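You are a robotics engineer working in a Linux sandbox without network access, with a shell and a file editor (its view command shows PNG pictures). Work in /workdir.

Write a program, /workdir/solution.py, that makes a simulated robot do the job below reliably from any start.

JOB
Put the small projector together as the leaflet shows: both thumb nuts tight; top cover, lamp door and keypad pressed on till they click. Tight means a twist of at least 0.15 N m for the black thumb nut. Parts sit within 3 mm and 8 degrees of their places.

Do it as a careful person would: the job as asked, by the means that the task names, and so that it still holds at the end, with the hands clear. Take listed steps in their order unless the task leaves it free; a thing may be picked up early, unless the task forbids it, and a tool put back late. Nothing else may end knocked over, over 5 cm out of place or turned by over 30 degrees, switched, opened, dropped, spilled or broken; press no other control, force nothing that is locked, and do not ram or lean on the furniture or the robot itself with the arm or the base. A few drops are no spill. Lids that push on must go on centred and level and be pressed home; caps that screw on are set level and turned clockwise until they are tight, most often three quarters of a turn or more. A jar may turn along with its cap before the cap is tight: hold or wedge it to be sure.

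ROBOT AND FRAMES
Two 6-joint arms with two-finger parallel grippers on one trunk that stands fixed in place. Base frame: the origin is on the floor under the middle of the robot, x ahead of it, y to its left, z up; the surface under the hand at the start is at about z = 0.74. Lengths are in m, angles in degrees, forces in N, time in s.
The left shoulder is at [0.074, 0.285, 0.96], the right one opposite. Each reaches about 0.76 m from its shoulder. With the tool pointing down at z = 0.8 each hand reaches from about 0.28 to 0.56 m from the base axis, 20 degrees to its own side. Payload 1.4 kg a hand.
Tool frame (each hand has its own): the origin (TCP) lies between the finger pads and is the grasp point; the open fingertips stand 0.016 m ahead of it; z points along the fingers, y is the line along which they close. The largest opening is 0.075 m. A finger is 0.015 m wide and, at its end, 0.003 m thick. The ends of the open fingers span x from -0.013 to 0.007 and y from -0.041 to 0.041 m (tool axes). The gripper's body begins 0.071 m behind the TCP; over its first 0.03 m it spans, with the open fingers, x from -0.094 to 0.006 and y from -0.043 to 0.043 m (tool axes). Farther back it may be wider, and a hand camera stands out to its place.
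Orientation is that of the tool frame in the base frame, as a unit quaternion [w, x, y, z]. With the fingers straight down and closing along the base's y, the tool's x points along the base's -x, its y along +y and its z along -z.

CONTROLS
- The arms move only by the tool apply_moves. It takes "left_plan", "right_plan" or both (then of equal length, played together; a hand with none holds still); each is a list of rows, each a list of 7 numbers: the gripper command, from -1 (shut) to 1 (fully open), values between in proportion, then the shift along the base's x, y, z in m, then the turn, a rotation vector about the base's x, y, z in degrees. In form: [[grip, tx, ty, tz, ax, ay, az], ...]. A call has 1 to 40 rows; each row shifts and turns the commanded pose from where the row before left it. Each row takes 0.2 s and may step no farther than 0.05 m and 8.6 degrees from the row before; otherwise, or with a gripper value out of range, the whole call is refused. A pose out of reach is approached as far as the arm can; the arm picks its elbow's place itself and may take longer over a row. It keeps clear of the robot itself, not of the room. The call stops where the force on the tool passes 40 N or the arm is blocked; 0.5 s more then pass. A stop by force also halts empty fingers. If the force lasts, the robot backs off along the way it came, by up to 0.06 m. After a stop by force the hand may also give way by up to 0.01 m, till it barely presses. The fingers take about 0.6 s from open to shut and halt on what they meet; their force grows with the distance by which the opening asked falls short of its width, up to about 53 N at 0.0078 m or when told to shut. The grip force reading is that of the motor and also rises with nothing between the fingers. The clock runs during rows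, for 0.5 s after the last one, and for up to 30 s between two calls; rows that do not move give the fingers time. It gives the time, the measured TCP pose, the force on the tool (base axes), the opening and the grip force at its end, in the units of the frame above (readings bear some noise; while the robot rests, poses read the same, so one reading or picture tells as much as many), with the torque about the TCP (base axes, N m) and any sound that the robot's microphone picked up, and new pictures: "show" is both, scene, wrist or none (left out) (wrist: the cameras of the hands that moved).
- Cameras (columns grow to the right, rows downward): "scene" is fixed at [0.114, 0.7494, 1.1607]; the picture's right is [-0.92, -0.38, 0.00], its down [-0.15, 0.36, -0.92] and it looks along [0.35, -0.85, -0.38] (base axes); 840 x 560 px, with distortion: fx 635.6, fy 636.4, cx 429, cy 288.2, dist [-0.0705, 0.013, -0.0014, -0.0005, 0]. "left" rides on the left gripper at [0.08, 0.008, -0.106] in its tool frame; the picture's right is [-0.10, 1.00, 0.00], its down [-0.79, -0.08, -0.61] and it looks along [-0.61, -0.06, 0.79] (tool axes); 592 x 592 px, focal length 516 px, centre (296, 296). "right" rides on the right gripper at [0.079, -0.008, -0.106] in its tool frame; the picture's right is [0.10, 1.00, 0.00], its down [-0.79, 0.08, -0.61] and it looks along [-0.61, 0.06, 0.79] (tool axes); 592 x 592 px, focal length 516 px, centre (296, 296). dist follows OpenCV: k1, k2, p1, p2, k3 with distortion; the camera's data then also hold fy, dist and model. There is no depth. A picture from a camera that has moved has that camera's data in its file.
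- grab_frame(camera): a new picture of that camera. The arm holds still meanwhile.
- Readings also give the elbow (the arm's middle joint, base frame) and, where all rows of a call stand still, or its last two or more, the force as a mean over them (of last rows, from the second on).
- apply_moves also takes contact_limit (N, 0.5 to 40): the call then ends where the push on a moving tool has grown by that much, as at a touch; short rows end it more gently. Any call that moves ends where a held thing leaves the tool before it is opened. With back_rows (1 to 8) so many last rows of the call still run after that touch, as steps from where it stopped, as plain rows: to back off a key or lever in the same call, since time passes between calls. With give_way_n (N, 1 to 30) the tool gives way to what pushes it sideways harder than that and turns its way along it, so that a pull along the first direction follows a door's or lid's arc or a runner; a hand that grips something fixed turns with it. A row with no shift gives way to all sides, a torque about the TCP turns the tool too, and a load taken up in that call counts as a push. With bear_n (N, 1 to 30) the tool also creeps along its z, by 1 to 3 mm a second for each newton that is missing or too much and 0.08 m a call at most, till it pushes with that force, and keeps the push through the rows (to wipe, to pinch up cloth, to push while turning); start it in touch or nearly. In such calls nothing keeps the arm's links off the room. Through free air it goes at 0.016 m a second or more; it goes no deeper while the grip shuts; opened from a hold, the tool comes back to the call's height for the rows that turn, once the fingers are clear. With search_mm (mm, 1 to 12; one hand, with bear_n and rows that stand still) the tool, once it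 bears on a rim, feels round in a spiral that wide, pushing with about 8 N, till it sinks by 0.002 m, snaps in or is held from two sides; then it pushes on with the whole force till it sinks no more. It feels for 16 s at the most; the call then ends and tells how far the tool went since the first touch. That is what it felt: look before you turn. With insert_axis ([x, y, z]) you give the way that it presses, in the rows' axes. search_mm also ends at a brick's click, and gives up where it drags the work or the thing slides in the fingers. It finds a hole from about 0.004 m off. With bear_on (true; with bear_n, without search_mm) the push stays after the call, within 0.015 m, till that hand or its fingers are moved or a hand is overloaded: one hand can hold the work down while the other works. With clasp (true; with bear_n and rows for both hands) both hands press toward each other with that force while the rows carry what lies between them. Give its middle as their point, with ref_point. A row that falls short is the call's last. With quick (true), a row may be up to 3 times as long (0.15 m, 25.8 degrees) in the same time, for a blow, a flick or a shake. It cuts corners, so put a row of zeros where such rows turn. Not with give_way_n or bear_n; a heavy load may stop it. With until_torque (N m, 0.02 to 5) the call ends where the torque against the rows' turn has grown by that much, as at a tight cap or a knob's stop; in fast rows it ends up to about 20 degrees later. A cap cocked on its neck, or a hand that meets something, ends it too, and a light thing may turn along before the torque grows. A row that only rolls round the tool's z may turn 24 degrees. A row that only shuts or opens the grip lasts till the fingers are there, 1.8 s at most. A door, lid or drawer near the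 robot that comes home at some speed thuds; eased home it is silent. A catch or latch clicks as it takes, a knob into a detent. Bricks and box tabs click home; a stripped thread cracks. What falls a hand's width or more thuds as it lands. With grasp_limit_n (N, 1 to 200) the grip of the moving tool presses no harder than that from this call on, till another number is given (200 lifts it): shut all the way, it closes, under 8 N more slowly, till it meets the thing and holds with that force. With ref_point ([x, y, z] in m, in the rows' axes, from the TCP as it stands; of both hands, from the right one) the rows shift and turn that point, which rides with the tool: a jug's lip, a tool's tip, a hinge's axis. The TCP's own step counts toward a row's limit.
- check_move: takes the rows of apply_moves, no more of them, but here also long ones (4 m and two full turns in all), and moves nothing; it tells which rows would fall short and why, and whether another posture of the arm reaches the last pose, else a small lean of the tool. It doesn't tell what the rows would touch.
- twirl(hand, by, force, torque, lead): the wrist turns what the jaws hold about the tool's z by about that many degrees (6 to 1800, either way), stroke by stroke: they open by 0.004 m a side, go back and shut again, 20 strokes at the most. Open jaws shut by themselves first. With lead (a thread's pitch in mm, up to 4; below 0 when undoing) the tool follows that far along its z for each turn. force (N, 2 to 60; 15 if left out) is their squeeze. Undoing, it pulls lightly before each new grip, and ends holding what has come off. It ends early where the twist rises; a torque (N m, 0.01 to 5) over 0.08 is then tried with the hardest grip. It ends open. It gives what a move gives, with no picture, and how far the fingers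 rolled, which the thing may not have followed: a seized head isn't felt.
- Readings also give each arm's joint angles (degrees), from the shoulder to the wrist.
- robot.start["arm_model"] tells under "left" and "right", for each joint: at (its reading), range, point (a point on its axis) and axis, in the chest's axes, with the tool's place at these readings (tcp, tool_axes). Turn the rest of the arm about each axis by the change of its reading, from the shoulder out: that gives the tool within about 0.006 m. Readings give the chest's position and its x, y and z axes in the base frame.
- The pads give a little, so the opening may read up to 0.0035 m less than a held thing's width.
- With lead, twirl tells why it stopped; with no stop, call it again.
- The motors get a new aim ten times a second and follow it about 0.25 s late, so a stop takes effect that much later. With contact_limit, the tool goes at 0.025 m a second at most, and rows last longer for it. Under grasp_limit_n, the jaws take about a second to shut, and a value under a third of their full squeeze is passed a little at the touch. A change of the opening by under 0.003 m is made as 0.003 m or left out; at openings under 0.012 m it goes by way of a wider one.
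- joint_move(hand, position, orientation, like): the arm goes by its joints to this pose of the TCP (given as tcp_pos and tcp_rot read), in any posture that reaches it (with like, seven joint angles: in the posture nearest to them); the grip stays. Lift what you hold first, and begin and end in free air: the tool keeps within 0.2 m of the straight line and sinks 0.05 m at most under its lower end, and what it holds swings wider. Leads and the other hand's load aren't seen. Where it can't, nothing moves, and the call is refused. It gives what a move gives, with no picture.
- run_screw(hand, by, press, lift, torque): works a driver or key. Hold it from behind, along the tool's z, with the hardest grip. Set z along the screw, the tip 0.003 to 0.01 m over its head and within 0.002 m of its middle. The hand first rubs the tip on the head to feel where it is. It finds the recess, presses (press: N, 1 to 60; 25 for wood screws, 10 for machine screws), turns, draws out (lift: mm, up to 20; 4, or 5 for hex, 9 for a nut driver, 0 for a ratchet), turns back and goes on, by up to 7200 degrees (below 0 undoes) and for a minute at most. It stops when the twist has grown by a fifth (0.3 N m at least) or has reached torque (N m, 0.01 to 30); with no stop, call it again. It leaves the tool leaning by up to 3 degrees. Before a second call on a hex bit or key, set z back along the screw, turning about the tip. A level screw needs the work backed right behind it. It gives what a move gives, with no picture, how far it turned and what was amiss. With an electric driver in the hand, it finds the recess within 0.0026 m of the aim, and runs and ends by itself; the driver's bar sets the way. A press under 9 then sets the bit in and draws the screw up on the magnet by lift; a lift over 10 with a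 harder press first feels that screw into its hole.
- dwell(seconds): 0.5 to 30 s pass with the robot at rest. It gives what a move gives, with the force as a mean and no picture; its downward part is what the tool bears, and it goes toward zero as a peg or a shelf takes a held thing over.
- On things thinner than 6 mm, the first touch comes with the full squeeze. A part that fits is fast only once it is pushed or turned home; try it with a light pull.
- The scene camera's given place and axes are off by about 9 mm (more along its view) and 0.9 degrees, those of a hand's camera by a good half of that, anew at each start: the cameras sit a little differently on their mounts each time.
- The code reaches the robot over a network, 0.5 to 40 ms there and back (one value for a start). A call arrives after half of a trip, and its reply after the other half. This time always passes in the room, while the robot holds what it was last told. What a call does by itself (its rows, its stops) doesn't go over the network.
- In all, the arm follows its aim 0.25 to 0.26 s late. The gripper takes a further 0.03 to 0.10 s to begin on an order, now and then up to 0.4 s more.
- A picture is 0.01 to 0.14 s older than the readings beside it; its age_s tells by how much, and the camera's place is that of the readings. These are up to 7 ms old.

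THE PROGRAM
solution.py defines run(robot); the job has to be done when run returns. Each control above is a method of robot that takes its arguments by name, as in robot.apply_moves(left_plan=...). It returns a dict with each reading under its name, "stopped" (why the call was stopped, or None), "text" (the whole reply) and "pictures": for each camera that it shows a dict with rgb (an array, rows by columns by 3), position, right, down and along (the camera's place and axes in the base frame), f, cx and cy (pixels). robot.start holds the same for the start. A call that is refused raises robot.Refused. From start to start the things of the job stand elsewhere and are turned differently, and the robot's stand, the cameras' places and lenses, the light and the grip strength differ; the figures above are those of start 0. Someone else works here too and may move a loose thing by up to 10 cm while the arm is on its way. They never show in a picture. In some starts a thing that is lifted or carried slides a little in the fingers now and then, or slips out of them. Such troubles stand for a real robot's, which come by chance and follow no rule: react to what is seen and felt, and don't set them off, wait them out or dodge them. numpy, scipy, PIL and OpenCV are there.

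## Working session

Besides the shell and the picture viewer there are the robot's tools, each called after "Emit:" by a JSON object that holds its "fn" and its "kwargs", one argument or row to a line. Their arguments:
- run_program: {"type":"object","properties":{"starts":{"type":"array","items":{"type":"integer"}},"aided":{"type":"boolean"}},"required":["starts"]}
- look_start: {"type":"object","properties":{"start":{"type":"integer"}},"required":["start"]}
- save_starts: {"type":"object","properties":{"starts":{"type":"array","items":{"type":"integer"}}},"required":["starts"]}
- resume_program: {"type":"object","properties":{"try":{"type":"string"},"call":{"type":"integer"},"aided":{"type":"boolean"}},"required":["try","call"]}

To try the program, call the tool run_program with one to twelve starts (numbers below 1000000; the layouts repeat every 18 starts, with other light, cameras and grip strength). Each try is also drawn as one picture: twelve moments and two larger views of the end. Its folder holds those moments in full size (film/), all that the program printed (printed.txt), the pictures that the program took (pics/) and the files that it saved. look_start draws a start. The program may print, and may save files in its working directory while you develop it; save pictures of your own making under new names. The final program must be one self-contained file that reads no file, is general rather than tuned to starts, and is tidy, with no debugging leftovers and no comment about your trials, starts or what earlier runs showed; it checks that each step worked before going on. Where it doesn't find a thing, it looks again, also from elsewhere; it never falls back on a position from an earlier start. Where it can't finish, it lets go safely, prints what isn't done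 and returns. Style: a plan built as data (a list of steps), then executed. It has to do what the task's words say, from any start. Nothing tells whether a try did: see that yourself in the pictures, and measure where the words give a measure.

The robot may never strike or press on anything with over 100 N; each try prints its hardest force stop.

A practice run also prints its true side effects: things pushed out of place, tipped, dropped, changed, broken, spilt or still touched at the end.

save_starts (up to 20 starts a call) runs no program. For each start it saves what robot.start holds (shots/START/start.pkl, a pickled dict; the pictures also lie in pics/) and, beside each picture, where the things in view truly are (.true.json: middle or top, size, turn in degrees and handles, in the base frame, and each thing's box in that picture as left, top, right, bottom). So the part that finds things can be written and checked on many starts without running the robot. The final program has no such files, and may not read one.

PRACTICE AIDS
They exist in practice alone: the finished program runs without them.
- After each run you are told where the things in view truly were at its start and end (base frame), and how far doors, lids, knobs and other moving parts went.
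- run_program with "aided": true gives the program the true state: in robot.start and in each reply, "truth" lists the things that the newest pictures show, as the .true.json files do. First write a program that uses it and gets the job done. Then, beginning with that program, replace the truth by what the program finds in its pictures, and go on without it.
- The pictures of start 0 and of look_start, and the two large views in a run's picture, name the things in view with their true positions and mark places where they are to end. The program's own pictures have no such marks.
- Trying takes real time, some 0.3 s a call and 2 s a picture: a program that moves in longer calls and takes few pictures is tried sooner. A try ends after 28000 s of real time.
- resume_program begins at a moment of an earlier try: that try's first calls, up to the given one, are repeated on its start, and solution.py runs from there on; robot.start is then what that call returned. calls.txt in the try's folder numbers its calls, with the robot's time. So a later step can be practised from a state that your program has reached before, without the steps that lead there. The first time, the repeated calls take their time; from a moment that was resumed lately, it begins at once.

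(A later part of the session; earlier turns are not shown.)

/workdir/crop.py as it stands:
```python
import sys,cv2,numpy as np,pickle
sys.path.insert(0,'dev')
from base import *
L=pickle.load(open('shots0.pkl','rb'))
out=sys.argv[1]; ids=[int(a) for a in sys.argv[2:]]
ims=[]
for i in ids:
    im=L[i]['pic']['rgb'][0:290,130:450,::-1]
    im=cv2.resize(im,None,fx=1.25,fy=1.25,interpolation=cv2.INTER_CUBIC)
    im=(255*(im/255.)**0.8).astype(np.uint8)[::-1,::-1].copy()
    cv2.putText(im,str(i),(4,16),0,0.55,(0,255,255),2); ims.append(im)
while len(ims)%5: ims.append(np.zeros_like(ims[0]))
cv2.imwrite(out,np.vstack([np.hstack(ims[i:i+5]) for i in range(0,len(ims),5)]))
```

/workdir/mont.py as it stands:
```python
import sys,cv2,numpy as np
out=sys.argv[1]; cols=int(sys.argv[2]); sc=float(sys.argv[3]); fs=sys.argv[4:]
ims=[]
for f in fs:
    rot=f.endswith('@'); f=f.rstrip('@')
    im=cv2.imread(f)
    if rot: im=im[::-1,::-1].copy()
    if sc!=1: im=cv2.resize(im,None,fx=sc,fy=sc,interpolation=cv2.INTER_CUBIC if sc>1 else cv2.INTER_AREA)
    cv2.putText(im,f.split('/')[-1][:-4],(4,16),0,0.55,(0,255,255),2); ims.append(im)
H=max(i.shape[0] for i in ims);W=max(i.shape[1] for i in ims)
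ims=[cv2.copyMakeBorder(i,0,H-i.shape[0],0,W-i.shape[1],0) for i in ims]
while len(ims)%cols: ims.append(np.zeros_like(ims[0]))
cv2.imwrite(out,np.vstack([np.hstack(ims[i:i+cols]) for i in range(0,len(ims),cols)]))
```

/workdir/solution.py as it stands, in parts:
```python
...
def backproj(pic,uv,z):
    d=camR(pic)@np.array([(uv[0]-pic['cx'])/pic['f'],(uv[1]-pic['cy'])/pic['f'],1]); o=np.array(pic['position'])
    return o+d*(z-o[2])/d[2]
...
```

View /workdir/v/b.jpg

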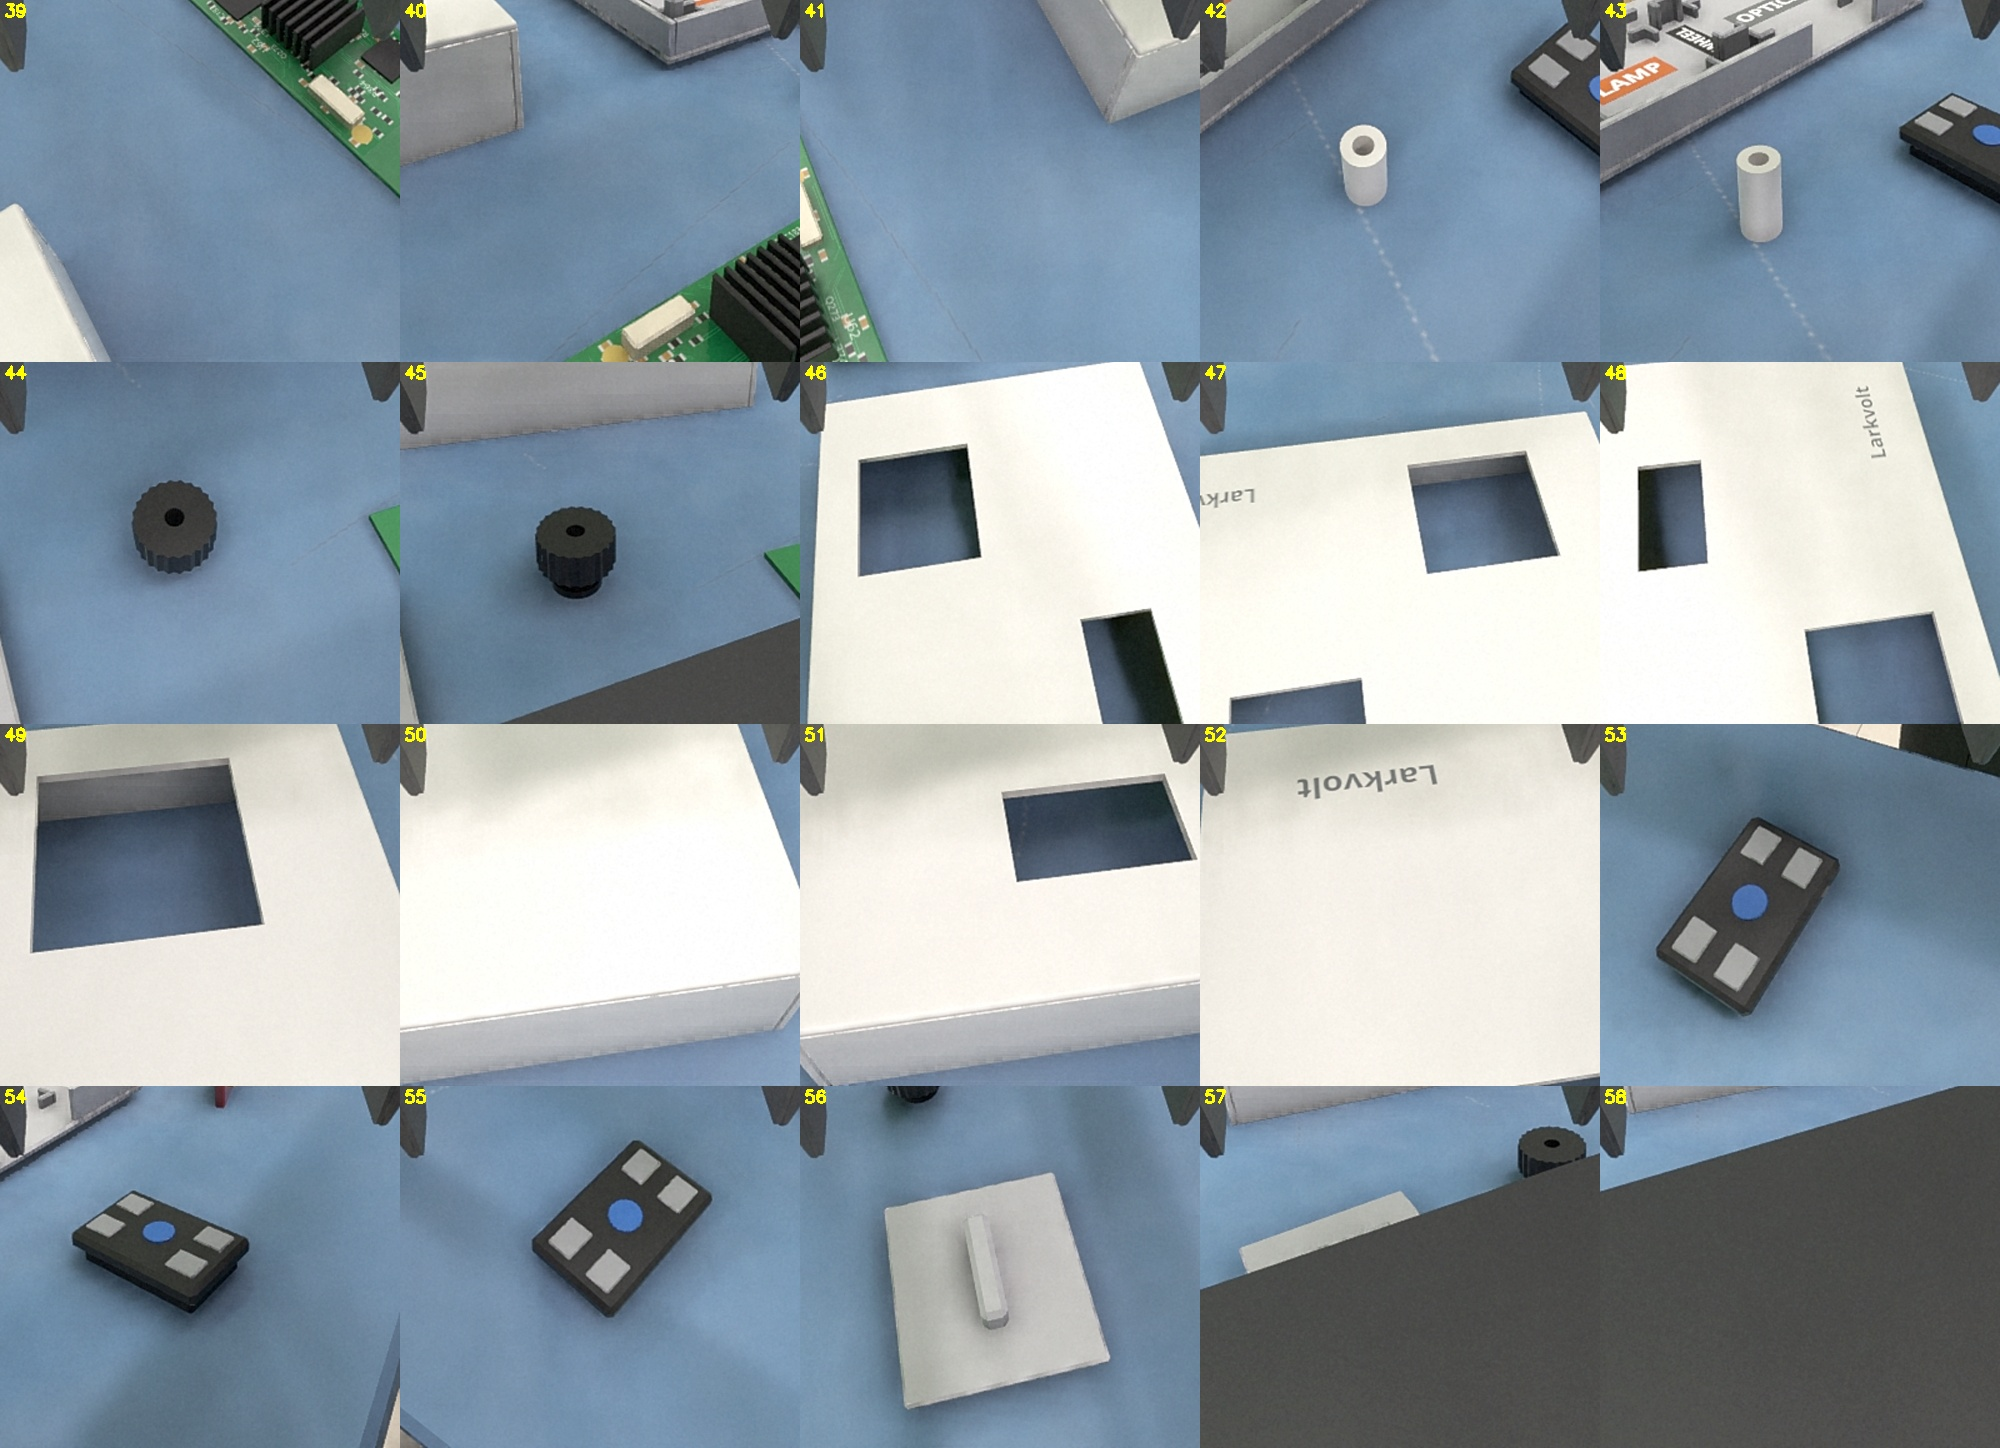

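```bash
cd /workdir; mkdir -p src; cat > src/a_geom.py <<'EOF'
import numpy as np
import cv2
from scipy.spatial.transform import Rotation


# ---------------------------------------------------------------- geometry

def turn(vector):
    """Rotation matrix of a rotation vector in degrees."""
    return cv2.Rodrigues(np.radians(np.asarray(vector, float)))[0]


def turn_of(matrix):
    """Rotation vector in degrees of a rotation matrix or a pose."""
    return Rotation.from_matrix(matrix[:3, :3]).as_rotvec(degrees=True)


def rx(a):
    c, s = np.cos(np.radians(a)), np.sin(np.radians(a))
    return np.array([[1, 0, 0], [0, c, -s], [0, s, c]])


def ry(a):
    c, s = np.cos(np.radians(a)), np.sin(np.radians(a))
    return np.array([[c, 0, s], [0, 1, 0], [-s, 0, c]])


def rz(a):
    c, s = np.cos(np.radians(a)), np.sin(np.radians(a))
    return np.array([[c, -s, 0], [s, c, 0], [0, 0, 1]])


def pose(p=(0, 0, 0), R=np.eye(3)):
    T = np.eye(4)
    T[:3, :3], T[:3, 3] = R, p
    return T


def flat(x, y, z, yaw=0.0):
    return pose((x, y, z), rz(yaw))


def inv(T):
    return pose(-T[:3, :3].T @ T[:3, 3], T[:3, :3].T)


def carry(T, points):
    return np.asarray(points, float) @ T[:3, :3].T + T[:3, 3]


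def shifted(T, by):
    return pose(T[:3, 3] + by, T[:3, :3])


def raised(T, by):
    return shifted(T, (0, 0, by))


def yaw_of(T):
    return np.degrees(np.arctan2(T[1, 0] - T[0, 1], T[0, 0] + T[1, 1]))


def lean_of(T):
    return np.degrees(np.arccos(np.clip(T[2, 2], -1, 1)))


def wrap(angle, period=360.0):
    return (angle + period / 2) % period - period / 2


def length(v):
    return float(np.linalg.norm(v))


def gap_between(A, B):
    """Distance and angle between two poses."""
    return length(A[:3, 3] - B[:3, 3]), length(turn_of(A[:3, :3] @ B[:3, :3].T))


def blend(A, B, t):
    R = turn(t * turn_of(B[:3, :3] @ A[:3, :3].T)) @ A[:3, :3]
    return pose(A[:3, 3] + t * (B[:3, 3] - A[:3, 3]), R)


# -------------------------------------------------------------- kinematics

SIDES = {"left": 1, "right": -1}
UPPER_ARM, FOREARM, FOREARM_RISE = 0.264, 0.245, 0.06
SHOULDER_OUT, WRIST_LINK, HAND_LENGTH, HAND_OFFSET = 0.02, 0.074, 0.1663, 0.044
JOINT_LOW = np.array([-148.0, -88, 2, -88, 2, -118])
JOINT_HIGH = np.array([173.0, 118, 175, 88, 178, 118])
TOOL_IN_WRIST = np.array([[0.0, 0, 1], [0, 1, 0], [-1, 0, 0]])
DOWN = np.diag([-1.0, 1, -1])


def shoulder(side):
    return np.array([0.06, 0.3 * side, 0.96])


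def posture_of(side, T):
    """A tool pose as heading, wrist radius, wrist height, pitch, swing and roll."""
    w = T[:3, 3] - HAND_LENGTH * T[:3, 2] - HAND_OFFSET * T[:3, 0] - shoulder(side)
    heading = np.degrees(np.arctan2(w[1], w[0]))
    R = rz(-heading) @ T[:3, :3]
    pitch = np.degrees(np.arctan2(-R[2, 2], R[0, 2]))
    swing = np.degrees(np.arcsin(np.clip(R[1, 2], -1, 1)))
    M = (ry(pitch) @ rz(swing)).T @ R
    radius = np.hypot(w[0], w[1]) - SHOULDER_OUT - WRIST_LINK * np.cos(np.radians(pitch))
    height = w[2] + WRIST_LINK * np.sin(np.radians(pitch))
    return np.array([heading, radius, height, pitch, swing, np.degrees(np.arctan2(M[2, 1], M[1, 1]))])


def pose_of(side, posture):
    heading, radius, height, pitch, swing, roll = posture
    R = rz(heading)
    p = shoulder(side) + R @ (radius + SHOULDER_OUT, 0, height)
    R = R @ ry(pitch)
    p = p + R[:, 0] * WRIST_LINK
    R = R @ rz(swing) @ rx(roll)
    return pose(p + R @ (HAND_LENGTH, 0, -HAND_OFFSET), R @ TOOL_IN_WRIST)


def joints_of(side, T):
    """Joint angles for a tool pose, with the arm straight where it is out of reach."""
    heading, radius, height, pitch, swing, roll = posture_of(side, T)
    fore = np.hypot(FOREARM, FOREARM_RISE)
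    cosine = np.clip((radius ** 2 + height ** 2 - UPPER_ARM ** 2 - fore ** 2) / (2 * UPPER_ARM * fore), -1, 1)
    bend = np.arccos(cosine)
    lift = np.degrees(np.arctan2(radius, height) - np.arctan2(fore * np.sin(bend), UPPER_ARM + fore * cosine))
    elbow = np.degrees(bend + np.arctan2(FOREARM_RISE, FOREARM))
    return np.array([-side * heading, lift, elbow, pitch - lift - elbow + 90, 90 + side * swing, -side * roll])


def tool_of(side, q):
    wrist = ry(q[1]) @ (0, 0, UPPER_ARM) + ry(q[1] + q[2] - 90) @ (FOREARM, 0, FOREARM_RISE)
    return pose_of(side, (-side * q[0], wrist[0], wrist[2], q[1] + q[2] + q[3] - 90,
                          side * (q[4] - 90), -side * q[5]))

EOF
cat > dev/mv1.py <<'EOF'
import pickle
np.set_printoptions(precision=3,suppress=True,linewidth=170)
def quat_R(q): return Rotation.from_quat([q[1],q[2],q[3],q[0]]).as_matrix()
def tool(yaw,tilt=0,roll=0): return rz(yaw)@ry(-tilt)@rx(roll)@DOWN
def reach(side,T):
    u=posture_of(side,T);q=joints_of(side,T)
    return np.hypot(u[1],u[2])<0.511 and np.all(q>JOINT_LOW+2) and np.all(q<JOINT_HIGH-2)
class Arm1:
    def __init__(s,robot,hand):
        s.r=robot;s.h=hand;s.side=SIDES[hand];s.upd(robot.start);s.cmd=s.T.copy();s.g=1
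    def upd(s,o):
        s.o=o;s.T=pose(o[s.h+'_tcp_pos'],quat_R(o[s.h+'_tcp_rot']));s.q=np.delete(o[s.h+'_joint angles'],2)
    def rows(s,path):
        rows=[];A=s.cmd
        for B in path:
            d=B[:3,3]-A[:3,3];w=turn_of(B[:3,:3]@A[:3,:3].T)
            n=int(max(1,np.ceil(length(d)/0.049),np.ceil(length(w)/8.5)))
            rows+=[[float(x) for x in (s.g,*(d/n),*(w/n))]]*n;A=B
        return rows
    def run(s,path,hold=0,**kw):
        rows=s.rows(path)+[[s.g,0,0,0,0,0,0]]*hold
        for i in range(0,len(rows),40):
            o=s.r.apply_moves(**{s.h+'_plan':rows[i:i+40]},**kw);s.upd(o)
            extra=[k for k in o if not any(k.startswith(p) for p in('left_','right_','chest','truth','pictures','text','stopped','time_s'))and 'allow a turn' not in k]
            if extra or o['stopped']: print('   !',o['stopped'],{k:o[k] for k in extra})
        s.cmd=path[-1].copy()
        d,a=gap_between(s.T,s.cmd)
        if d>0.012 or a>3: print('resync',d,a); s.cmd=s.T.copy()
        return o
    def travel(s,T,floor=0.86,**kw):
        A=raised(s.cmd,max(0,floor-s.cmd[2,3]));B=raised(T,max(0,floor-T[2,3]))
        u,v=posture_of(s.side,A),posture_of(s.side,B)
        n=int(np.ceil(max(1,np.abs(u-v)[[0,3,4,5]].max()/6.5,gap_between(A,B)[0]/0.04)))
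        path=[A] if A[2,3]>s.cmd[2,3]+1e-4 else []
        for t in np.linspace(0,1,n+1)[1:]:
            w=u+(v-u)*t; w[2]+=max(0,floor-pose_of(s.side,w)[2,3]); w[1]=min(w[1],np.sqrt(0.512**2-w[2]**2))
            path.append(pose_of(s.side,w))
        return s.run(path+[T],**kw)
EOF
cat > dev/e3.py <<'EOF'
def run(robot):
    A={h:Arm1(robot,h) for h in SIDES}
    T=robot.start['truth']; log=[]; fr=[]
    A['left'].travel(pose([0.3,0.42,0.96],tool(10)))
    a=A['right']
    for P in (pose([0.45,-0.2,0.87],tool(10,0)),pose([0.6,-0.15,0.87],tool(10,30))):
        a.travel(P,hold=1); q0=joints_of(a.side,a.cmd)
        for k in list(range(1,8))+list(range(6,-8,-1))+list(range(-6,1)):
            q=q0+k*0.15*np.array([1,1,-1,1,1,1]); o=a.run([tool_of(a.side,q)])
            fr.append((q,a.q,a.T,o['right_elbow'],o['right_contact_force']))
    pickle.dump(fr,open('fr.pkl','wb'))
    def shot(h,name,P):
        a=A[h]
        if not reach(a.side,P) or carry(P,[0.08,0,-0.106])[0]<0.21: return False
        o=a.travel(P,hold=1)
        g=robot.grab_frame(camera=h); pic=g['pictures'][h]
        log.append(dict(name=name,hand=h,pic=pic,p=o[h+'_tcp_pos'],rot=o[h+'_tcp_rot'],q=o[h+'_joint angles'],truth=g['truth'],cmd=a.cmd))
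        return True
    for h,names in (('right',['lamp cartridge','exhaust fan','lamp blower','mains board','small loudspeaker','ballast card','pleated filter','optical unit']),('left',['video board','lamp door','keypad','projector top cover','black thumb nut'])):
        if h=='left': A['right'].travel(pose([0.33,-0.45,0.96],tool(0)))
        for name in names:
            T={t['name']:t for t in T+(log[-1]['truth'] if log else [])}; T=list(T.values())
            known={t['name']:t['centre'] for t in T}; known.setdefault('lamp door',[0.276,0.296,0.749]); known.setdefault('keypad',[0.265,-0.064,0.746]); known['black thumb nut']=[0.29,0.217,0.749]
            c=np.array(known[name])
            rad=np.degrees(np.arctan2(c[1]-0.3*SIDES[h],c[0]-0.06))
            for dy,tilts in ((-105,(0,10,-10)),(-70,(35,25)),(0,(30,15,0)),(70,(35,25)),(105,(0,10,-10))):
                if name in('optical unit','keypad','black thumb nut') and abs(dy)!=70: continue
                for tilt in tilts:
                    R=tool(rad+dy,tilt); z=0.82 if 'cover' not in name else 0.89
                    ahead=R@[-0.012,0,0.05]
                    p=c-ahead*(z-c[2])/-ahead[2]
                    if 'cover' in name: p=np.array([*c[:2],z])-rz(rad+dy)@[0.0+tilt*0.003,0,0]
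                    if shot(h,name,pose(p,R)): break
    pickle.dump(log,open('shots1.pkl','wb'))
EOF
cat src/a_geom.py dev/mv1.py dev/e3.py > solution.py
```

```text
(no output)
```

Emit:
{"fn": "run_program", "kwargs": {
  "starts": [0],
  "aided": true
}}

```text
start 0: the program ran to its end; ended at 251 s after 158 calls; force stops 0; side effects: none; picture: runs/005_start0/film.png
truly, at the start (base frame, m): projector bottom case middle [0.421, -0.072, 0.764], turned -96.0 degrees; optical unit middle [0.386, -0.263, 0.761], turned 63.0 degrees; colour wheel cassette middle [0.275, -0.355, 0.771], turned 0.0 degrees; lamp cartridge middle [0.458, -0.535, 0.764], turned 36.0 degrees; exhaust fan middle [0.565, -0.481, 0.765], turned -16.0 degrees; lamp blower middle [0.558, -0.351, 0.748], turned 33.0 degrees; ballast card middle [0.303, -0.2, 0.758], turned -75.0 degrees; mains board middle [0.432, -0.411, 0.752], turned 102.0 degrees; small loudspeaker middle [0.499, -0.239, 0.755], turned 51.0 degrees; pleated filter middle [0.275, -0.271, 0.769], turned 0.0 degrees; video board middle [0.316, 0.122, 0.748], turned -92.0 degrees; board spacer middle [0.57, -0.13, 0.752], turned -97.0 degrees; board spacer middle [0.307, -0.001, 0.752], turned -175.0 degrees; black thumb nut middle [0.539, -0.036, 0.749], turned -8.0 degrees; black thumb nut middle [0.29, 0.217, 0.749], turned -119.0 degrees; projector top cover middle [0.451, 0.198, 0.761], turned 81.0 degrees
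truly, at the end (base frame, m): projector bottom case middle [0.421, -0.072, 0.764], turned -96.0 degrees; optical unit middle [0.386, -0.263, 0.761], turned 63.0 degrees; colour wheel cassette middle [0.275, -0.355, 0.771], turned 0.0 degrees; lamp cartridge middle [0.458, -0.535, 0.764], turned 36.0 degrees; exhaust fan middle [0.565, -0.481, 0.765], turned -16.0 degrees; lamp blower middle [0.558, -0.351, 0.748], turned 33.0 degrees; ballast card middle [0.303, -0.2, 0.758], turned -75.0 degrees; mains board middle [0.432, -0.411, 0.752], turned 102.0 degrees; small loudspeaker middle [0.499, -0.239, 0.755], turned 51.0 degrees; pleated filter middle [0.275, -0.271, 0.769], turned 0.0 degrees; video board middle [0.316, 0.122, 0.748], turned -92.0 degrees; board spacer middle [0.57, -0.13, 0.752], turned -97.0 degrees; board spacer middle [0.307, -0.001, 0.752], turned -175.0 degrees; black thumb nut middle [0.539, -0.036, 0.749], turned -8.0 degrees; black thumb nut middle [0.29, 0.217, 0.749], turned -119.0 degrees; projector top cover middle [0.451, 0.198, 0.761], turned 81.0 degrees
   ! None {'right hand out of reach, approached as far as the arm can': "row 17 (row 17: the arm would meet the robot's body; short by 0.004 m and 6.0 degrees)"}
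resync 0.07543379692334275 93.61653706114296
   ! None {'right hand out of reach, approached as far as the arm can': "row 1 (row 1: the arm would meet the robot's body; short by 0.003 m and 7.0 degrees)"}
resync 0.07509130910215125 126.4133149204994
   ! None {'left hand out of reach, approached as far as the arm can': "row 15 (row 15: the arm would meet the robot's body; short by 0.004 m and 5.0 degrees)"}
resync 0.08638300189761967 83.54080252965217
   ! None {'left hand out of reach, approached as far as the arm can': "row 1 (row 1: the arm would meet the robot's body; short by 0.004 m and 7.0 degrees)"}
resync 0.0812617045916849 114.63423449267475
```

```bash
cd /workdir; cp runs/005_start0/shots1.pkl .; cat > t.py <<'EOF'
import pickle,sys
exec(open('src/a_geom.py').read())
np.set_printoptions(precision=2,suppress=True,linewidth=170)
fr=pickle.load(open('runs/005_start0/fr.pkl','rb'))
for i,(q,qm,T,el,F) in enumerate(fr):
    if i%28 in(0,2,4,6,7,8,9,10,11,12,13,14,16,20,21,22,23,24,25,27): print(i,(q-fr[i//28*28][0]+0.15*np.array([1,1,-1,1,1,1]))[0].round(2),joints_of(-1,T)-q,F)
L=pickle.load(open('shots1.pkl','rb'))
import os; os.makedirs('d1',exist_ok=True)
for i,l in enumerate(L): cv2.imwrite(f'd1/{i:02d}.png',l['pic']['rgb'][:,:,::-1])
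print(len(L))
EOF
python3 t.py; sed -i "s/shots0.pkl/shots1.pkl/" crop.py; python3 crop.py v/a.jpg $(seq 0 24)
```

```text
0 0.15 [ 0.17 -0.22 -0.28  0.34 -0.26  0.3 ] [-6.5, -1.7, -1.0]
2 0.45 [-0.01 -0.23 -0.12  0.16 -0.26  0.01] [-5.7, -1.5, -0.4]
4 0.75 [-0.07  0.06 -0.28  0.26 -0.19 -0.05] [-2.5, 0.0, -0.5]
6 1.05 [-0.25 -0.18 -0.08  0.01 -0.49 -0.23] [-2.0, -1.3, 0.4]
7 0.9 [-0.11 -0.14 -0.09  0.01 -0.32 -0.09] [-1.4, -1.9, -0.1]
8 0.75 [ 0.02  0.09 -0.42  0.38 -0.19  0.04] [-1.4, -0.6, 0.5]
9 0.6 [ 0.06  0.21 -0.57  0.44 -0.02  0.19] [0.7, 0.1, 0.5]
10 0.45 [ 0.16  0.35 -0.64  0.53  0.13  0.29] [-0.7, -0.3, 0.3]
11 0.3 [ 0.29  0.42 -0.16  0.18 -0.07  0.3 ] [-5.6, -2.2, -1.0]
12 0.15 [ 0.22  0.52 -0.34  0.41  0.08  0.46] [-0.3, -0.9, -0.9]
13 -0.0 [ 0.26  0.68 -0.5   0.43  0.13  0.51] [0.4, 0.7, -0.1]
14 -0.15 [ 0.1   0.42 -0.15  0.06 -0.11  0.34] [-1.9, -1.1, -0.3]
16 -0.45 [ 0.28  0.62 -0.5   0.29  0.22  0.18] [6.3, 2.8, 0.4]
20 -1.05 [ 0.23  0.74 -0.54  0.51  0.29  0.25] [-0.3, -0.3, -0.2]
21 -0.9 [ 0.08  0.59 -0.39  0.36  0.14  0.1 ] [-0.2, 0.6, -0.3]
22 -0.75 [-0.04  0.35 -0.11  0.06  0.   -0.02] [0.8, -0.5, -0.4]
23 -0.6 [-0.18  0.21 -0.41  0.23 -0.13 -0.05] [5.4, 1.8, 0.0]
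24 -0.45 [-0.13  0.09 -0.27  0.18 -0.29 -0.23] [-1.3, -0.2, -1.2]
25 -0.3 [-0.12  0.07 -0.11  0.16 -0.14 -0.33] [-7.7, -2.3, -1.0]
27 -0.0 [-0.16 -0.12 -0.1   0.22  0.   -0.37] [-4.7, -1.8, -0.1]
28 0.15 [-0.15 -0.09 -0.3   0.08 -0.37 -0.43] [-1.1, 0.4, 0.9]
30 0.45 [-0.22 -0.04 -0.6   0.29 -0.5  -0.17] [9.2, 2.3, 0.8]
32 0.75 [-0.02 -0.16 -0.08  0.16 -0.23 -0.21] [-3.8, -0.5, -1.1]
34 1.05 [-0.18 -0.14 -0.31  0.3  -0.42 -0.05] [-9.1, -3.1, -1.0]
35 0.9 [-0.07 -0.15 -0.22  0.25 -0.27  0.06] [-3.0, -0.8, 0.0]
36 0.75 [-0.01  0.03 -0.65  0.64 -0.16  0.14] [-3.0, -1.4, -0.7]
37 0.6 [ 0.02  0.14 -0.54  0.33 -0.14  0.19] [0.5, -0.2, -0.6]
38 0.45 [ 0.07  0.28 -1.01  0.66 -0.08  0.01] [6.2, 1.8, 1.0]
39 0.3 [ 0.1   0.54 -0.89  0.7   0.08  0.05] [2.8, 0.4, 0.6]
40 0.15 [ 0.19  0.65 -0.94  0.79  0.21  0.16] [0.5, -0.2, -1.4]
41 0.0 [ 0.35  0.54 -0.35  0.24  0.54  0.37] [2.2, 1.7, 0.0]
42 -0.15 [ 0.32  0.81 -0.77  0.66  0.58  0.38] [-0.8, -0.2, -0.6]
44 -0.45 [ 0.23  0.5  -0.03 -0.09  0.19  0.32] [2.8, 0.5, -0.3]
48 -1.05 [ 0.18  0.55  0.05 -0.03  0.24  0.15] [0.0, 0.6, -0.6]
49 -0.9 [ 0.07  0.43  0.14 -0.16  0.11  0.04] [2.7, -0.2, -1.8]
50 -0.75 [ 0.11  0.4  -0.72  0.72  0.15  0.03] [-9.7, -3.5, -1.7]
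51 -0.6 [-0.05  0.18 -0.59  0.43 -0.11 -0.22] [2.2, 0.8, 0.8]
52 -0.45 [-0.13 -0.02 -0.35  0.24 -0.22 -0.31] [-0.9, 0.2, 0.5]
53 -0.3 [-0.26 -0.15 -0.23  0.1  -0.36 -0.44] [-0.4, -0.5, 0.3]
55 0.0 [-0.26 -0.16 -0.36  0.3  -0.47 -0.11] [-0.3, -0.9, -0.1]
49
```

View /workdir/v/a.jpg

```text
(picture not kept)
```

```bash
cd /workdir; python3 crop.py v/b.jpg $(seq 25 48); cat > dev/e4.py <<'EOF'
def run(robot):
    A={h:Arm1(robot,h) for h in SIDES}
    A['left'].travel(pose([0.3,0.42,0.96],tool(10)))
    a=A['right']; rng=np.random.default_rng(0); out={}
    F=lambda q: tool_of(a.side,q)
    for pi,P in enumerate((pose([0.45,-0.2,0.87],tool(40,0)),pose([0.6,-0.15,0.87],tool(10,30)))):
        a.travel(P,hold=1); q0=joints_of(a.side,a.cmd)
        d=(joints_of(a.side,raised(P,0.01))-q0); print('dq for 10mm up',d)
        sg=np.array([1,-1,-1,1,1,1.]); sg[1:4]=np.sign(d[1:4])
        prot={'one':[1.5,1.5,0],'three':[1.5,1.5,1,.5,0],'slow':[1.5,1.5,1.2,.9,.6,.3,0],'dither':[1.2,-1.0,.8,-.65,.5,-.35,.2,0],
              'dither2':[1.0,1.0,-.8,-.8,.6,.6,-.45,-.45,.3,.3,-.15,0],'dither3':[1.5,-1.4,1.3,-1.2,1.1,-1,.9,-.8,.7,-.6,.5,-.4,.3,-.2,.1,0]}
        for name,seq in prot.items():
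            E=[];Q=[];E2=[]
            for k in range(8):
                q=q0+rng.uniform(-.3,.3,6)
                a.run([F(q+sg*s) for s in seq],hold=1); E.append((a.T[:3,3]-a.cmd[:3,3])*1000);Q.append(a.q-q)
                if name in('three','dither3'):
                    T=F(q); a.run([raised(T,-0.003*i) for i in range(1,6)],hold=1); E2.append((a.T[:3,3]-a.cmd[:3,3])*1000)
            print(pi,name,'mean',np.mean(E,0),'sd',np.std(E,0),'q',np.mean(Q,0),np.std(Q,0))
            if E2: print('    descended mean',np.mean(E2,0),'sd',np.std(E2,0),'change sd',np.std(np.array(E2)-E,0))
        a.run([F(q0+sg*1.5),F(q0)],hold=1)
        for i in range(1,16):
            a.run([raised(P,-0.001*i)]); print(i,(a.T[:3,3]-P[:3,3])*1000,a.o['right_contact_force'])
EOF
cat src/a_geom.py dev/mv1.py dev/e4.py > solution.py
```

```text
(no output)
```

Emit:
{"fn": "run_program", "kwargs": {
  "starts": [0]
}}

```text
start 0: the program ran to its end; ended at 319 s after 163 calls; force stops 0; side effects: none; picture: runs/006_start0/film.png
truly, at the start (base frame, m): projector bottom case middle [0.421, -0.072, 0.764], turned -96.0 degrees; optical unit middle [0.386, -0.263, 0.761], turned 63.0 degrees; colour wheel cassette middle [0.275, -0.355, 0.771], turned 0.0 degrees; lamp cartridge middle [0.458, -0.535, 0.764], turned 36.0 degrees; exhaust fan middle [0.565, -0.481, 0.765], turned -16.0 degrees; lamp blower middle [0.558, -0.351, 0.748], turned 33.0 degrees; ballast card middle [0.303, -0.2, 0.758], turned -75.0 degrees; mains board middle [0.432, -0.411, 0.752], turned 102.0 degrees; small loudspeaker middle [0.499, -0.239, 0.755], turned 51.0 degrees; pleated filter middle [0.275, -0.271, 0.769], turned 0.0 degrees; video board middle [0.316, 0.122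, 0.748], turned -92.0 degrees; board spacer middle [0.57, -0.13, 0.752], turned -97.0 degrees; board spacer middle [0.307, -0.001, 0.752], turned -175.0 degrees; black thumb nut middle [0.539, -0.036, 0.749], turned -8.0 degrees; black thumb nut middle [0.29, 0.217, 0.749], turned -119.0 degrees; projector top cover middle [0.451, 0.198, 0.761], turned 81.0 degrees
truly, at the end (base frame, m): projector bottom case middle [0.421, -0.072, 0.764], turned -96.0 degrees; optical unit middle [0.386, -0.263, 0.761], turned 63.0 degrees; colour wheel cassette middle [0.275, -0.355, 0.771], turned 0.0 degrees; lamp cartridge middle [0.458, -0.535, 0.764], turned 36.0 degrees; exhaust fan middle [0.565, -0.481, 0.765], turned -16.0 degrees; lamp blower middle [0.558, -0.351, 0.748], turned 33.0 degrees; ballast card middle [0.303, -0.2, 0.758], turned -75.0 degrees; mains board middle [0.432, -0.411, 0.752], turned 102.0 degrees; small loudspeaker middle [0.499, -0.239, 0.755], turned 51.0 degrees; pleated filter middle [0.275, -0.271, 0.769], turned 0.0 degrees; video board middle [0.316, 0.122, 0.748], turned -92.0 degrees; board spacer middle [0.57, -0.13, 0.752], turned -97.0 degrees; board spacer middle [0.307, -0.001, 0.752], turned -175.0 degrees; black thumb nut middle [0.539, -0.036, 0.749], turned -8.0 degrees; black thumb nut middle [0.29, 0.217, 0.749], turned -119.0 degrees; projector top cover middle [0.451, 0.198, 0.761], turned 81.0 degrees
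38  0.055] [0.06  0.094 0.131 0.141 0.09  0.139]
0 dither3 mean [-0.349 -0.3   -0.124] sd [0.407 0.676 0.62 ] q [-0.05   0.097 -0.075  0.151 -0.08   0.087] [0.087 0.062 0.118 0.141 0.105 0.141]
    descended mean [ 0.538 -0.     3.026] sd [0.465 0.404 0.298] change sd [0.483 0.646 0.543]
1 [-0.2  1.7  1.2] [0.0, 0.9, -0.7]
2 [-0.6  1.4  0.1] [1.6, 0.9, 0.4]
3 [-0.5  1.4 -0.1] [-0.4, 0.4, 0.9]
4 [ 0.3  1.5 -1.2] [6.1, 1.9, 1.5]
5 [ 0.4  0.4 -1.7] [4.8, 1.8, 0.5]
6 [ 0.3  0.3 -2.8] [5.5, 1.2, 1.3]
7 [ 0.5  0.5 -3.3] [1.4, 1.4, 0.9]
8 [ 0.1  0.2 -5. ] [-3.1, -2.0, -0.3]
9 [ 0.5  0.8 -5.6] [-0.6, 1.2, 1.1]
10 [ 0.3  0.  -6.8] [-5.7, -1.1, -0.1]
11 [ 0.4  0.6 -7.6] [-0.4, -1.2, 0.5]
12 [ 1.2  0.3 -8.2] [4.5, 2.8, 0.3]
13 [ 0.3  0.6 -9.3] [0.9, 0.5, 0.2]
14 [  0.6   0.7 -10.2] [0.5, 0.2, 0.0]
15 [  0.3   0.6 -11.6] [0.2, 0.7, 0.3]
dq for 10mm up [ 0.    -0.234 -1.851  2.085  0.     0.   ]
1 one mean [-0.118  2.674  5.573] sd [0.827 0.461 1.354] q [ 0.269 -0.585 -0.036  0.121  0.11   0.24 ] [0.061 0.099 0.275 0.213 0.204 0.137]
1 three mean [-0.283  1.709  3.209] sd [0.629 0.52  1.091] q [ 0.205 -0.526  0.335 -0.211  0.158  0.283] [0.093 0.144 0.256 0.179 0.083 0.107]
    descended mean [-0.12   1.484  4.146] sd [0.335 0.522 0.665] change sd [0.68  0.238 1.228]
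1 slow mean [-0.496  1.626  2.097] sd [0.499 0.468 1.751] q [ 0.202 -0.398  0.309 -0.163  0.172  0.278] [0.057 0.186 0.258 0.182 0.119 0.107]
1 dither mean [-0.772  0.08  -2.095] sd [0.642 0.26  0.895] q [-0.009  0.078  0.274 -0.164 -0.126  0.071] [0.039 0.089 0.164 0.165 0.113 0.088]
1 dither2 mean [-0.663  0.064 -2.728] sd [0.291 0.626 1.281] q [-0.     0.031  0.521 -0.471 -0.039  0.105] [0.064 0.116 0.24  0.254 0.078 0.104]
1 dither3 mean [-0.299  0.192 -1.898] sd [1.01  0.258 1.75 ] q [-0.043  0.027  0.366 -0.348 -0.206  0.045] [0.035 0.105 0.432 0.283 0.121 0.109]
    descended mean [0.076 0.43  1.715] sd [0.283 0.358 0.986] change sd [0.871 0.26  2.12 ]
1 [-1.1  2.2 -0.2] [1.5, 1.0, 0.7]
2 [-1.9  2.  -2.5] [-7.7, -2.1, -0.5]
3 [-1.   2.3 -2.2] [0.6, 0.5, -0.2]
4 [-0.9  2.3 -2.7] [-1.2, 0.5, 0.4]
5 [-0.8  2.3 -2.7] [-0.1, 0.2, 0.0]
6 [-0.1  2.3 -2.8] [1.4, -0.2, 1.4]
7 [ 0.   2.2 -4.4] [-1.1, 0.3, 0.5]
8 [ 0.1  2.2 -4.7] [1.5, 0.8, 0.9]
9 [ 0.6  2.4 -5.3] [0.5, 0.9, 1.0]
10 [-1.   2.1 -8.4] [-7.5, -1.1, -0.9]
11 [-0.8  2.  -8.8] [-1.1, -0.1, 0.8]
12 [ -0.3   2.  -10. ] [0.1, -0.1, 0.5]
13 [ -0.6   1.7 -12. ] [1.1, 0.3, 0.7]
14 [ -0.2   2.  -12.1] [8.2, 3.5, 1.0]
15 [ -0.7   1.7 -14.3] [1.6, 1.2, 1.1]
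```

View /workdir/v/b.jpg

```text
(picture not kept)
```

```bash
cd /workdir; head -12 runs/006_start0/printed.txt | cut -c1-170
cat > src/b_solids.py <<'EOF'

# ------------------------------------------------------------ solid models

class Solid:
    """A convex polygon drawn out along one axis; given in mm, kept in m."""

    def __init__(self, outline, low, high, colour, axis=2, bevel=0.0, trust=1.0):
        order = {2: [0, 1, 2], 0: [2, 0, 1], 1: [0, 2, 1]}[axis]
        n = len(outline)
        ring = np.asarray(outline, float)
        self.corners = np.vstack([np.c_[ring, np.full(n, end)] for end in (low, high)])[:, order] / 1000
        side = np.roll(ring, -1, 0) - ring
        outward = np.c_[side[:, 1], -side[:, 0]] / np.linalg.norm(side, axis=1)[:, None]
        outward *= np.sign(np.sum(outward * (ring - ring.mean(0)), 1))[:, None]
        self.normals = np.vstack([np.c_[outward, np.zeros(n)], [0, 0, -1], [0, 0, 1]])[:, order]
        self.offsets = (self.corners @ self.normals.T).max(0)
        self.colour, self.bevel, self.trust = colour, bevel / 1000, trust
        self.printed = high - low < 0.3
        after = [(i + 1) % n for i in range(n)]
        self.edges = [(i + n * k, after[i] + n * k, i, n + k, False) for k in (0, 1) for i in range(n)]
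        self.edges += [(after[i], after[i] + n, i, after[i], n > 8) for i in range(n)]


def box(x, y, z, colour, bevel=0.0, trust=1.0):
    (x0, x1), (y0, y1), z = (sorted(v) if np.ndim(v) else (-v, v) for v in (x, y, z))
    return Solid([(x0, y0), (x1, y0), (x1, y1), (x0, y1)], *z, colour, 2, bevel, trust)


def rod(centre, radius, span, colour, axis=2, bevel=0.0, trust=1.0):
    n = 24 if radius > 4 else 12
    angles = np.arange(n) * 2 * np.pi / n
    radius = radius * 2 / (1 + np.cos(np.pi / n))
    ring = np.c_[np.cos(angles), np.sin(angles)] * radius + centre
    return Solid(ring, *sorted(span), colour, axis, bevel, trust)


class Shape:
    """A thing made of solids, with points along its edges."""

    def __init__(self, solids, spacing=1.2):
        self.solids = solids
        corners = np.vstack([s.corners for s in solids])
        self.low, self.high = corners.min(0), corners.max(0)
        self.corners = corners
        self.starts = np.cumsum([0] + [len(s.corners) for s in solids])[:-1]
        self.first_face = np.cumsum([0] + [len(s.normals) for s in solids])
        self.normals = np.vstack([s.normals for s in solids])
        self.colours = np.vstack([np.tile(s.colour, (len(s.normals), 1)) for s in solids]).astype(float)
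        self.owner = np.repeat(np.arange(len(solids)), np.diff(self.first_face))
        rows = []
        for index, s in enumerate(solids):
            for a, b, f, g, smooth in s.edges if s.trust else ():
                along = s.corners[b] - s.corners[a]
                size = length(along) * 1000
                if size < 0.3:
                    continue
                n = max(1, int(size / spacing))
                for t in (np.arange(n) + 0.5) / n:
                    rows.append([*(s.corners[a] + t * along), *(along / length(along)), *s.normals[f],
                                 *s.normals[g], smooth, s.bevel, s.trust, index])
        self.edge_points = np.array(rows).reshape(-1, 16)

    def cast(self, T, rays, depth):
        """Faces that rays (x/z, y/z) of a camera meet nearer than depth, which is updated."""
        faces = np.full(len(rays), -1)
        seen = carry(T, self.corners)
        if seen[:, 2].max() < 0.01:
            return faces
        spots = seen[:, :2] / np.maximum(seen[:, 2:], 1e-3)
        low, high = np.minimum.reduceat(spots, self.starts), np.maximum.reduceat(spots, self.starts)
        near = np.flatnonzero(np.all((rays >= low.min(0)) & (rays <= high.max(0)), 1))
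        if not len(near):
            return faces
        u, v = rays[near].T
        ways, eye = np.c_[u, v, np.ones(len(u))] @ T[:3, :3], inv(T)[:3, 3]
        for index, s in enumerate(self.solids):
            (u0, v0), (u1, v1) = low[index], high[index]
            k = np.flatnonzero((u >= u0) & (u <= u1) & (v >= v0) & (v <= v1))
            if not len(k):
                continue
            slope = s.normals @ ways[k].T + 1e-12
            t = (s.offsets - s.normals @ eye)[:, None] / slope
            entry = np.where(slope < 0, t, -np.inf)
            face, enter = entry.argmax(0), entry.max(0)
            hit = (enter < np.where(slope > 0, t, np.inf).min(0)) & (enter > 0) & (enter < depth[near[k]])
            depth[near[k[hit]]] = enter[hit]
            faces[near[k[hit]]] = self.first_face[index] + face[hit]
        return faces

EOF
cat > t.py <<'EOF'
import pickle
exec(open('src/a_geom.py').read())
L=pickle.load(open('shots0.pkl','rb'))
def camT(pic): return pose(pic['position'],np.array([pic['right'],pic['down'],pic['along']]).T)
Tc=flat(0.421,-0.072,0.74,-96)
def rect(im,Tco,z,x0=-125,x1=125,y0=-95,y1=95,s=3.2):
    X,Y=np.meshgrid(np.arange(x0,x1,1/s),np.arange(y1,y0,-1/s))
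    P=carry(Tco,np.c_[X.ravel(),Y.ravel(),np.full(X.size,z)]/1000)
    uv=(P[:,:2]/P[:,2:]*516+295.5).astype(np.float32).reshape(*X.shape,2)
    o=cv2.remap(im,uv[...,0],uv[...,1],cv2.INTER_CUBIC)
    for x in range(-120,121,20):
        cv2.line(o,(int((x-x0)*s),0),(int((x-x0)*s),o.shape[0]),(0,255,0),1); cv2.putText(o,str(x),(int((x-x0)*s),12),0,.4,(0,255,255))
    for y in range(-80,81,20):
        cv2.line(o,(0,int((y1-y)*s)),(o.shape[1],int((y1-y)*s)),(0,255,0),1); cv2.putText(o,str(y),(0,int((y1-y)*s)),0,.4,(0,255,255))
    return o
ims=[rect(np.ascontiguousarray(L[i]['pic']['rgb'][:,:,::-1]),inv(camT(L[i]['pic']))@Tc,3) for i in (0,2,36,37)]
cv2.imwrite('v/a.jpg',np.vstack([np.hstack(ims[:2]),np.hstack(ims[2:])]))
EOF
python3 t.py
```

```text
dq for 10mm up [ 0.    -0.434 -1.566  2.001  0.     0.   ]
0 one mean [0.885 1.16  3.429] sd [0.333 0.495 0.69 ] q [ 0.172 -0.291 -0.371  0.253  0.137  0.167] [0.086 0.112 0.186 0.168 0.074 0.078]
0 three mean [0.954 1.38  2.726] sd [0.247 0.321 0.386] q [ 0.186 -0.05  -0.575  0.397  0.204  0.292] [0.077 0.126 0.196 0.155 0.117 0.067]
    descended mean [0.967 1.155 2.838] sd [0.345 0.169 0.455] change sd [0.333 0.412 0.567]
0 slow mean [0.8   1.232 2.394] sd [0.43  0.246 0.662] q [ 0.224 -0.124 -0.371  0.219  0.263  0.357] [0.056 0.159 0.178 0.17  0.077 0.085]
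0 dither mean [ 0.59   0.151 -0.047] sd [0.533 0.33  0.959] q [-0.022  0.217 -0.385  0.252 -0.037 -0.028] [0.043 0.16  0.183 0.14  0.035 0.093]
0 dither2 mean [-0.14   0.291 -1.314] sd [0.238 0.434 0.833] q [-0.005  0.185 -0.    -0.049 -0.138  0.055] [0.06  0.094 0.131 0.141 0.09  0.139]
0 dither3 mean [-0.349 -0.3   -0.124] sd [0.407 0.676 0.62 ] q [-0.05   0.097 -0.075  0.151 -0.08   0.087] [0.087 0.062 0.118 0.141 0.105 0.141]
    descended mean [ 0.538 -0.     3.026] sd [0.465 0.404 0.298] change sd [0.483 0.646 0.543]
1 [-0.2  1.7  1.2] [0.0, 0.9, -0.7]
2 [-0.6  1.4  0.1] [1.6, 0.9, 0.4]
3 [-0.5  1.4 -0.1] [-0.4, 0.4, 0.9]
```

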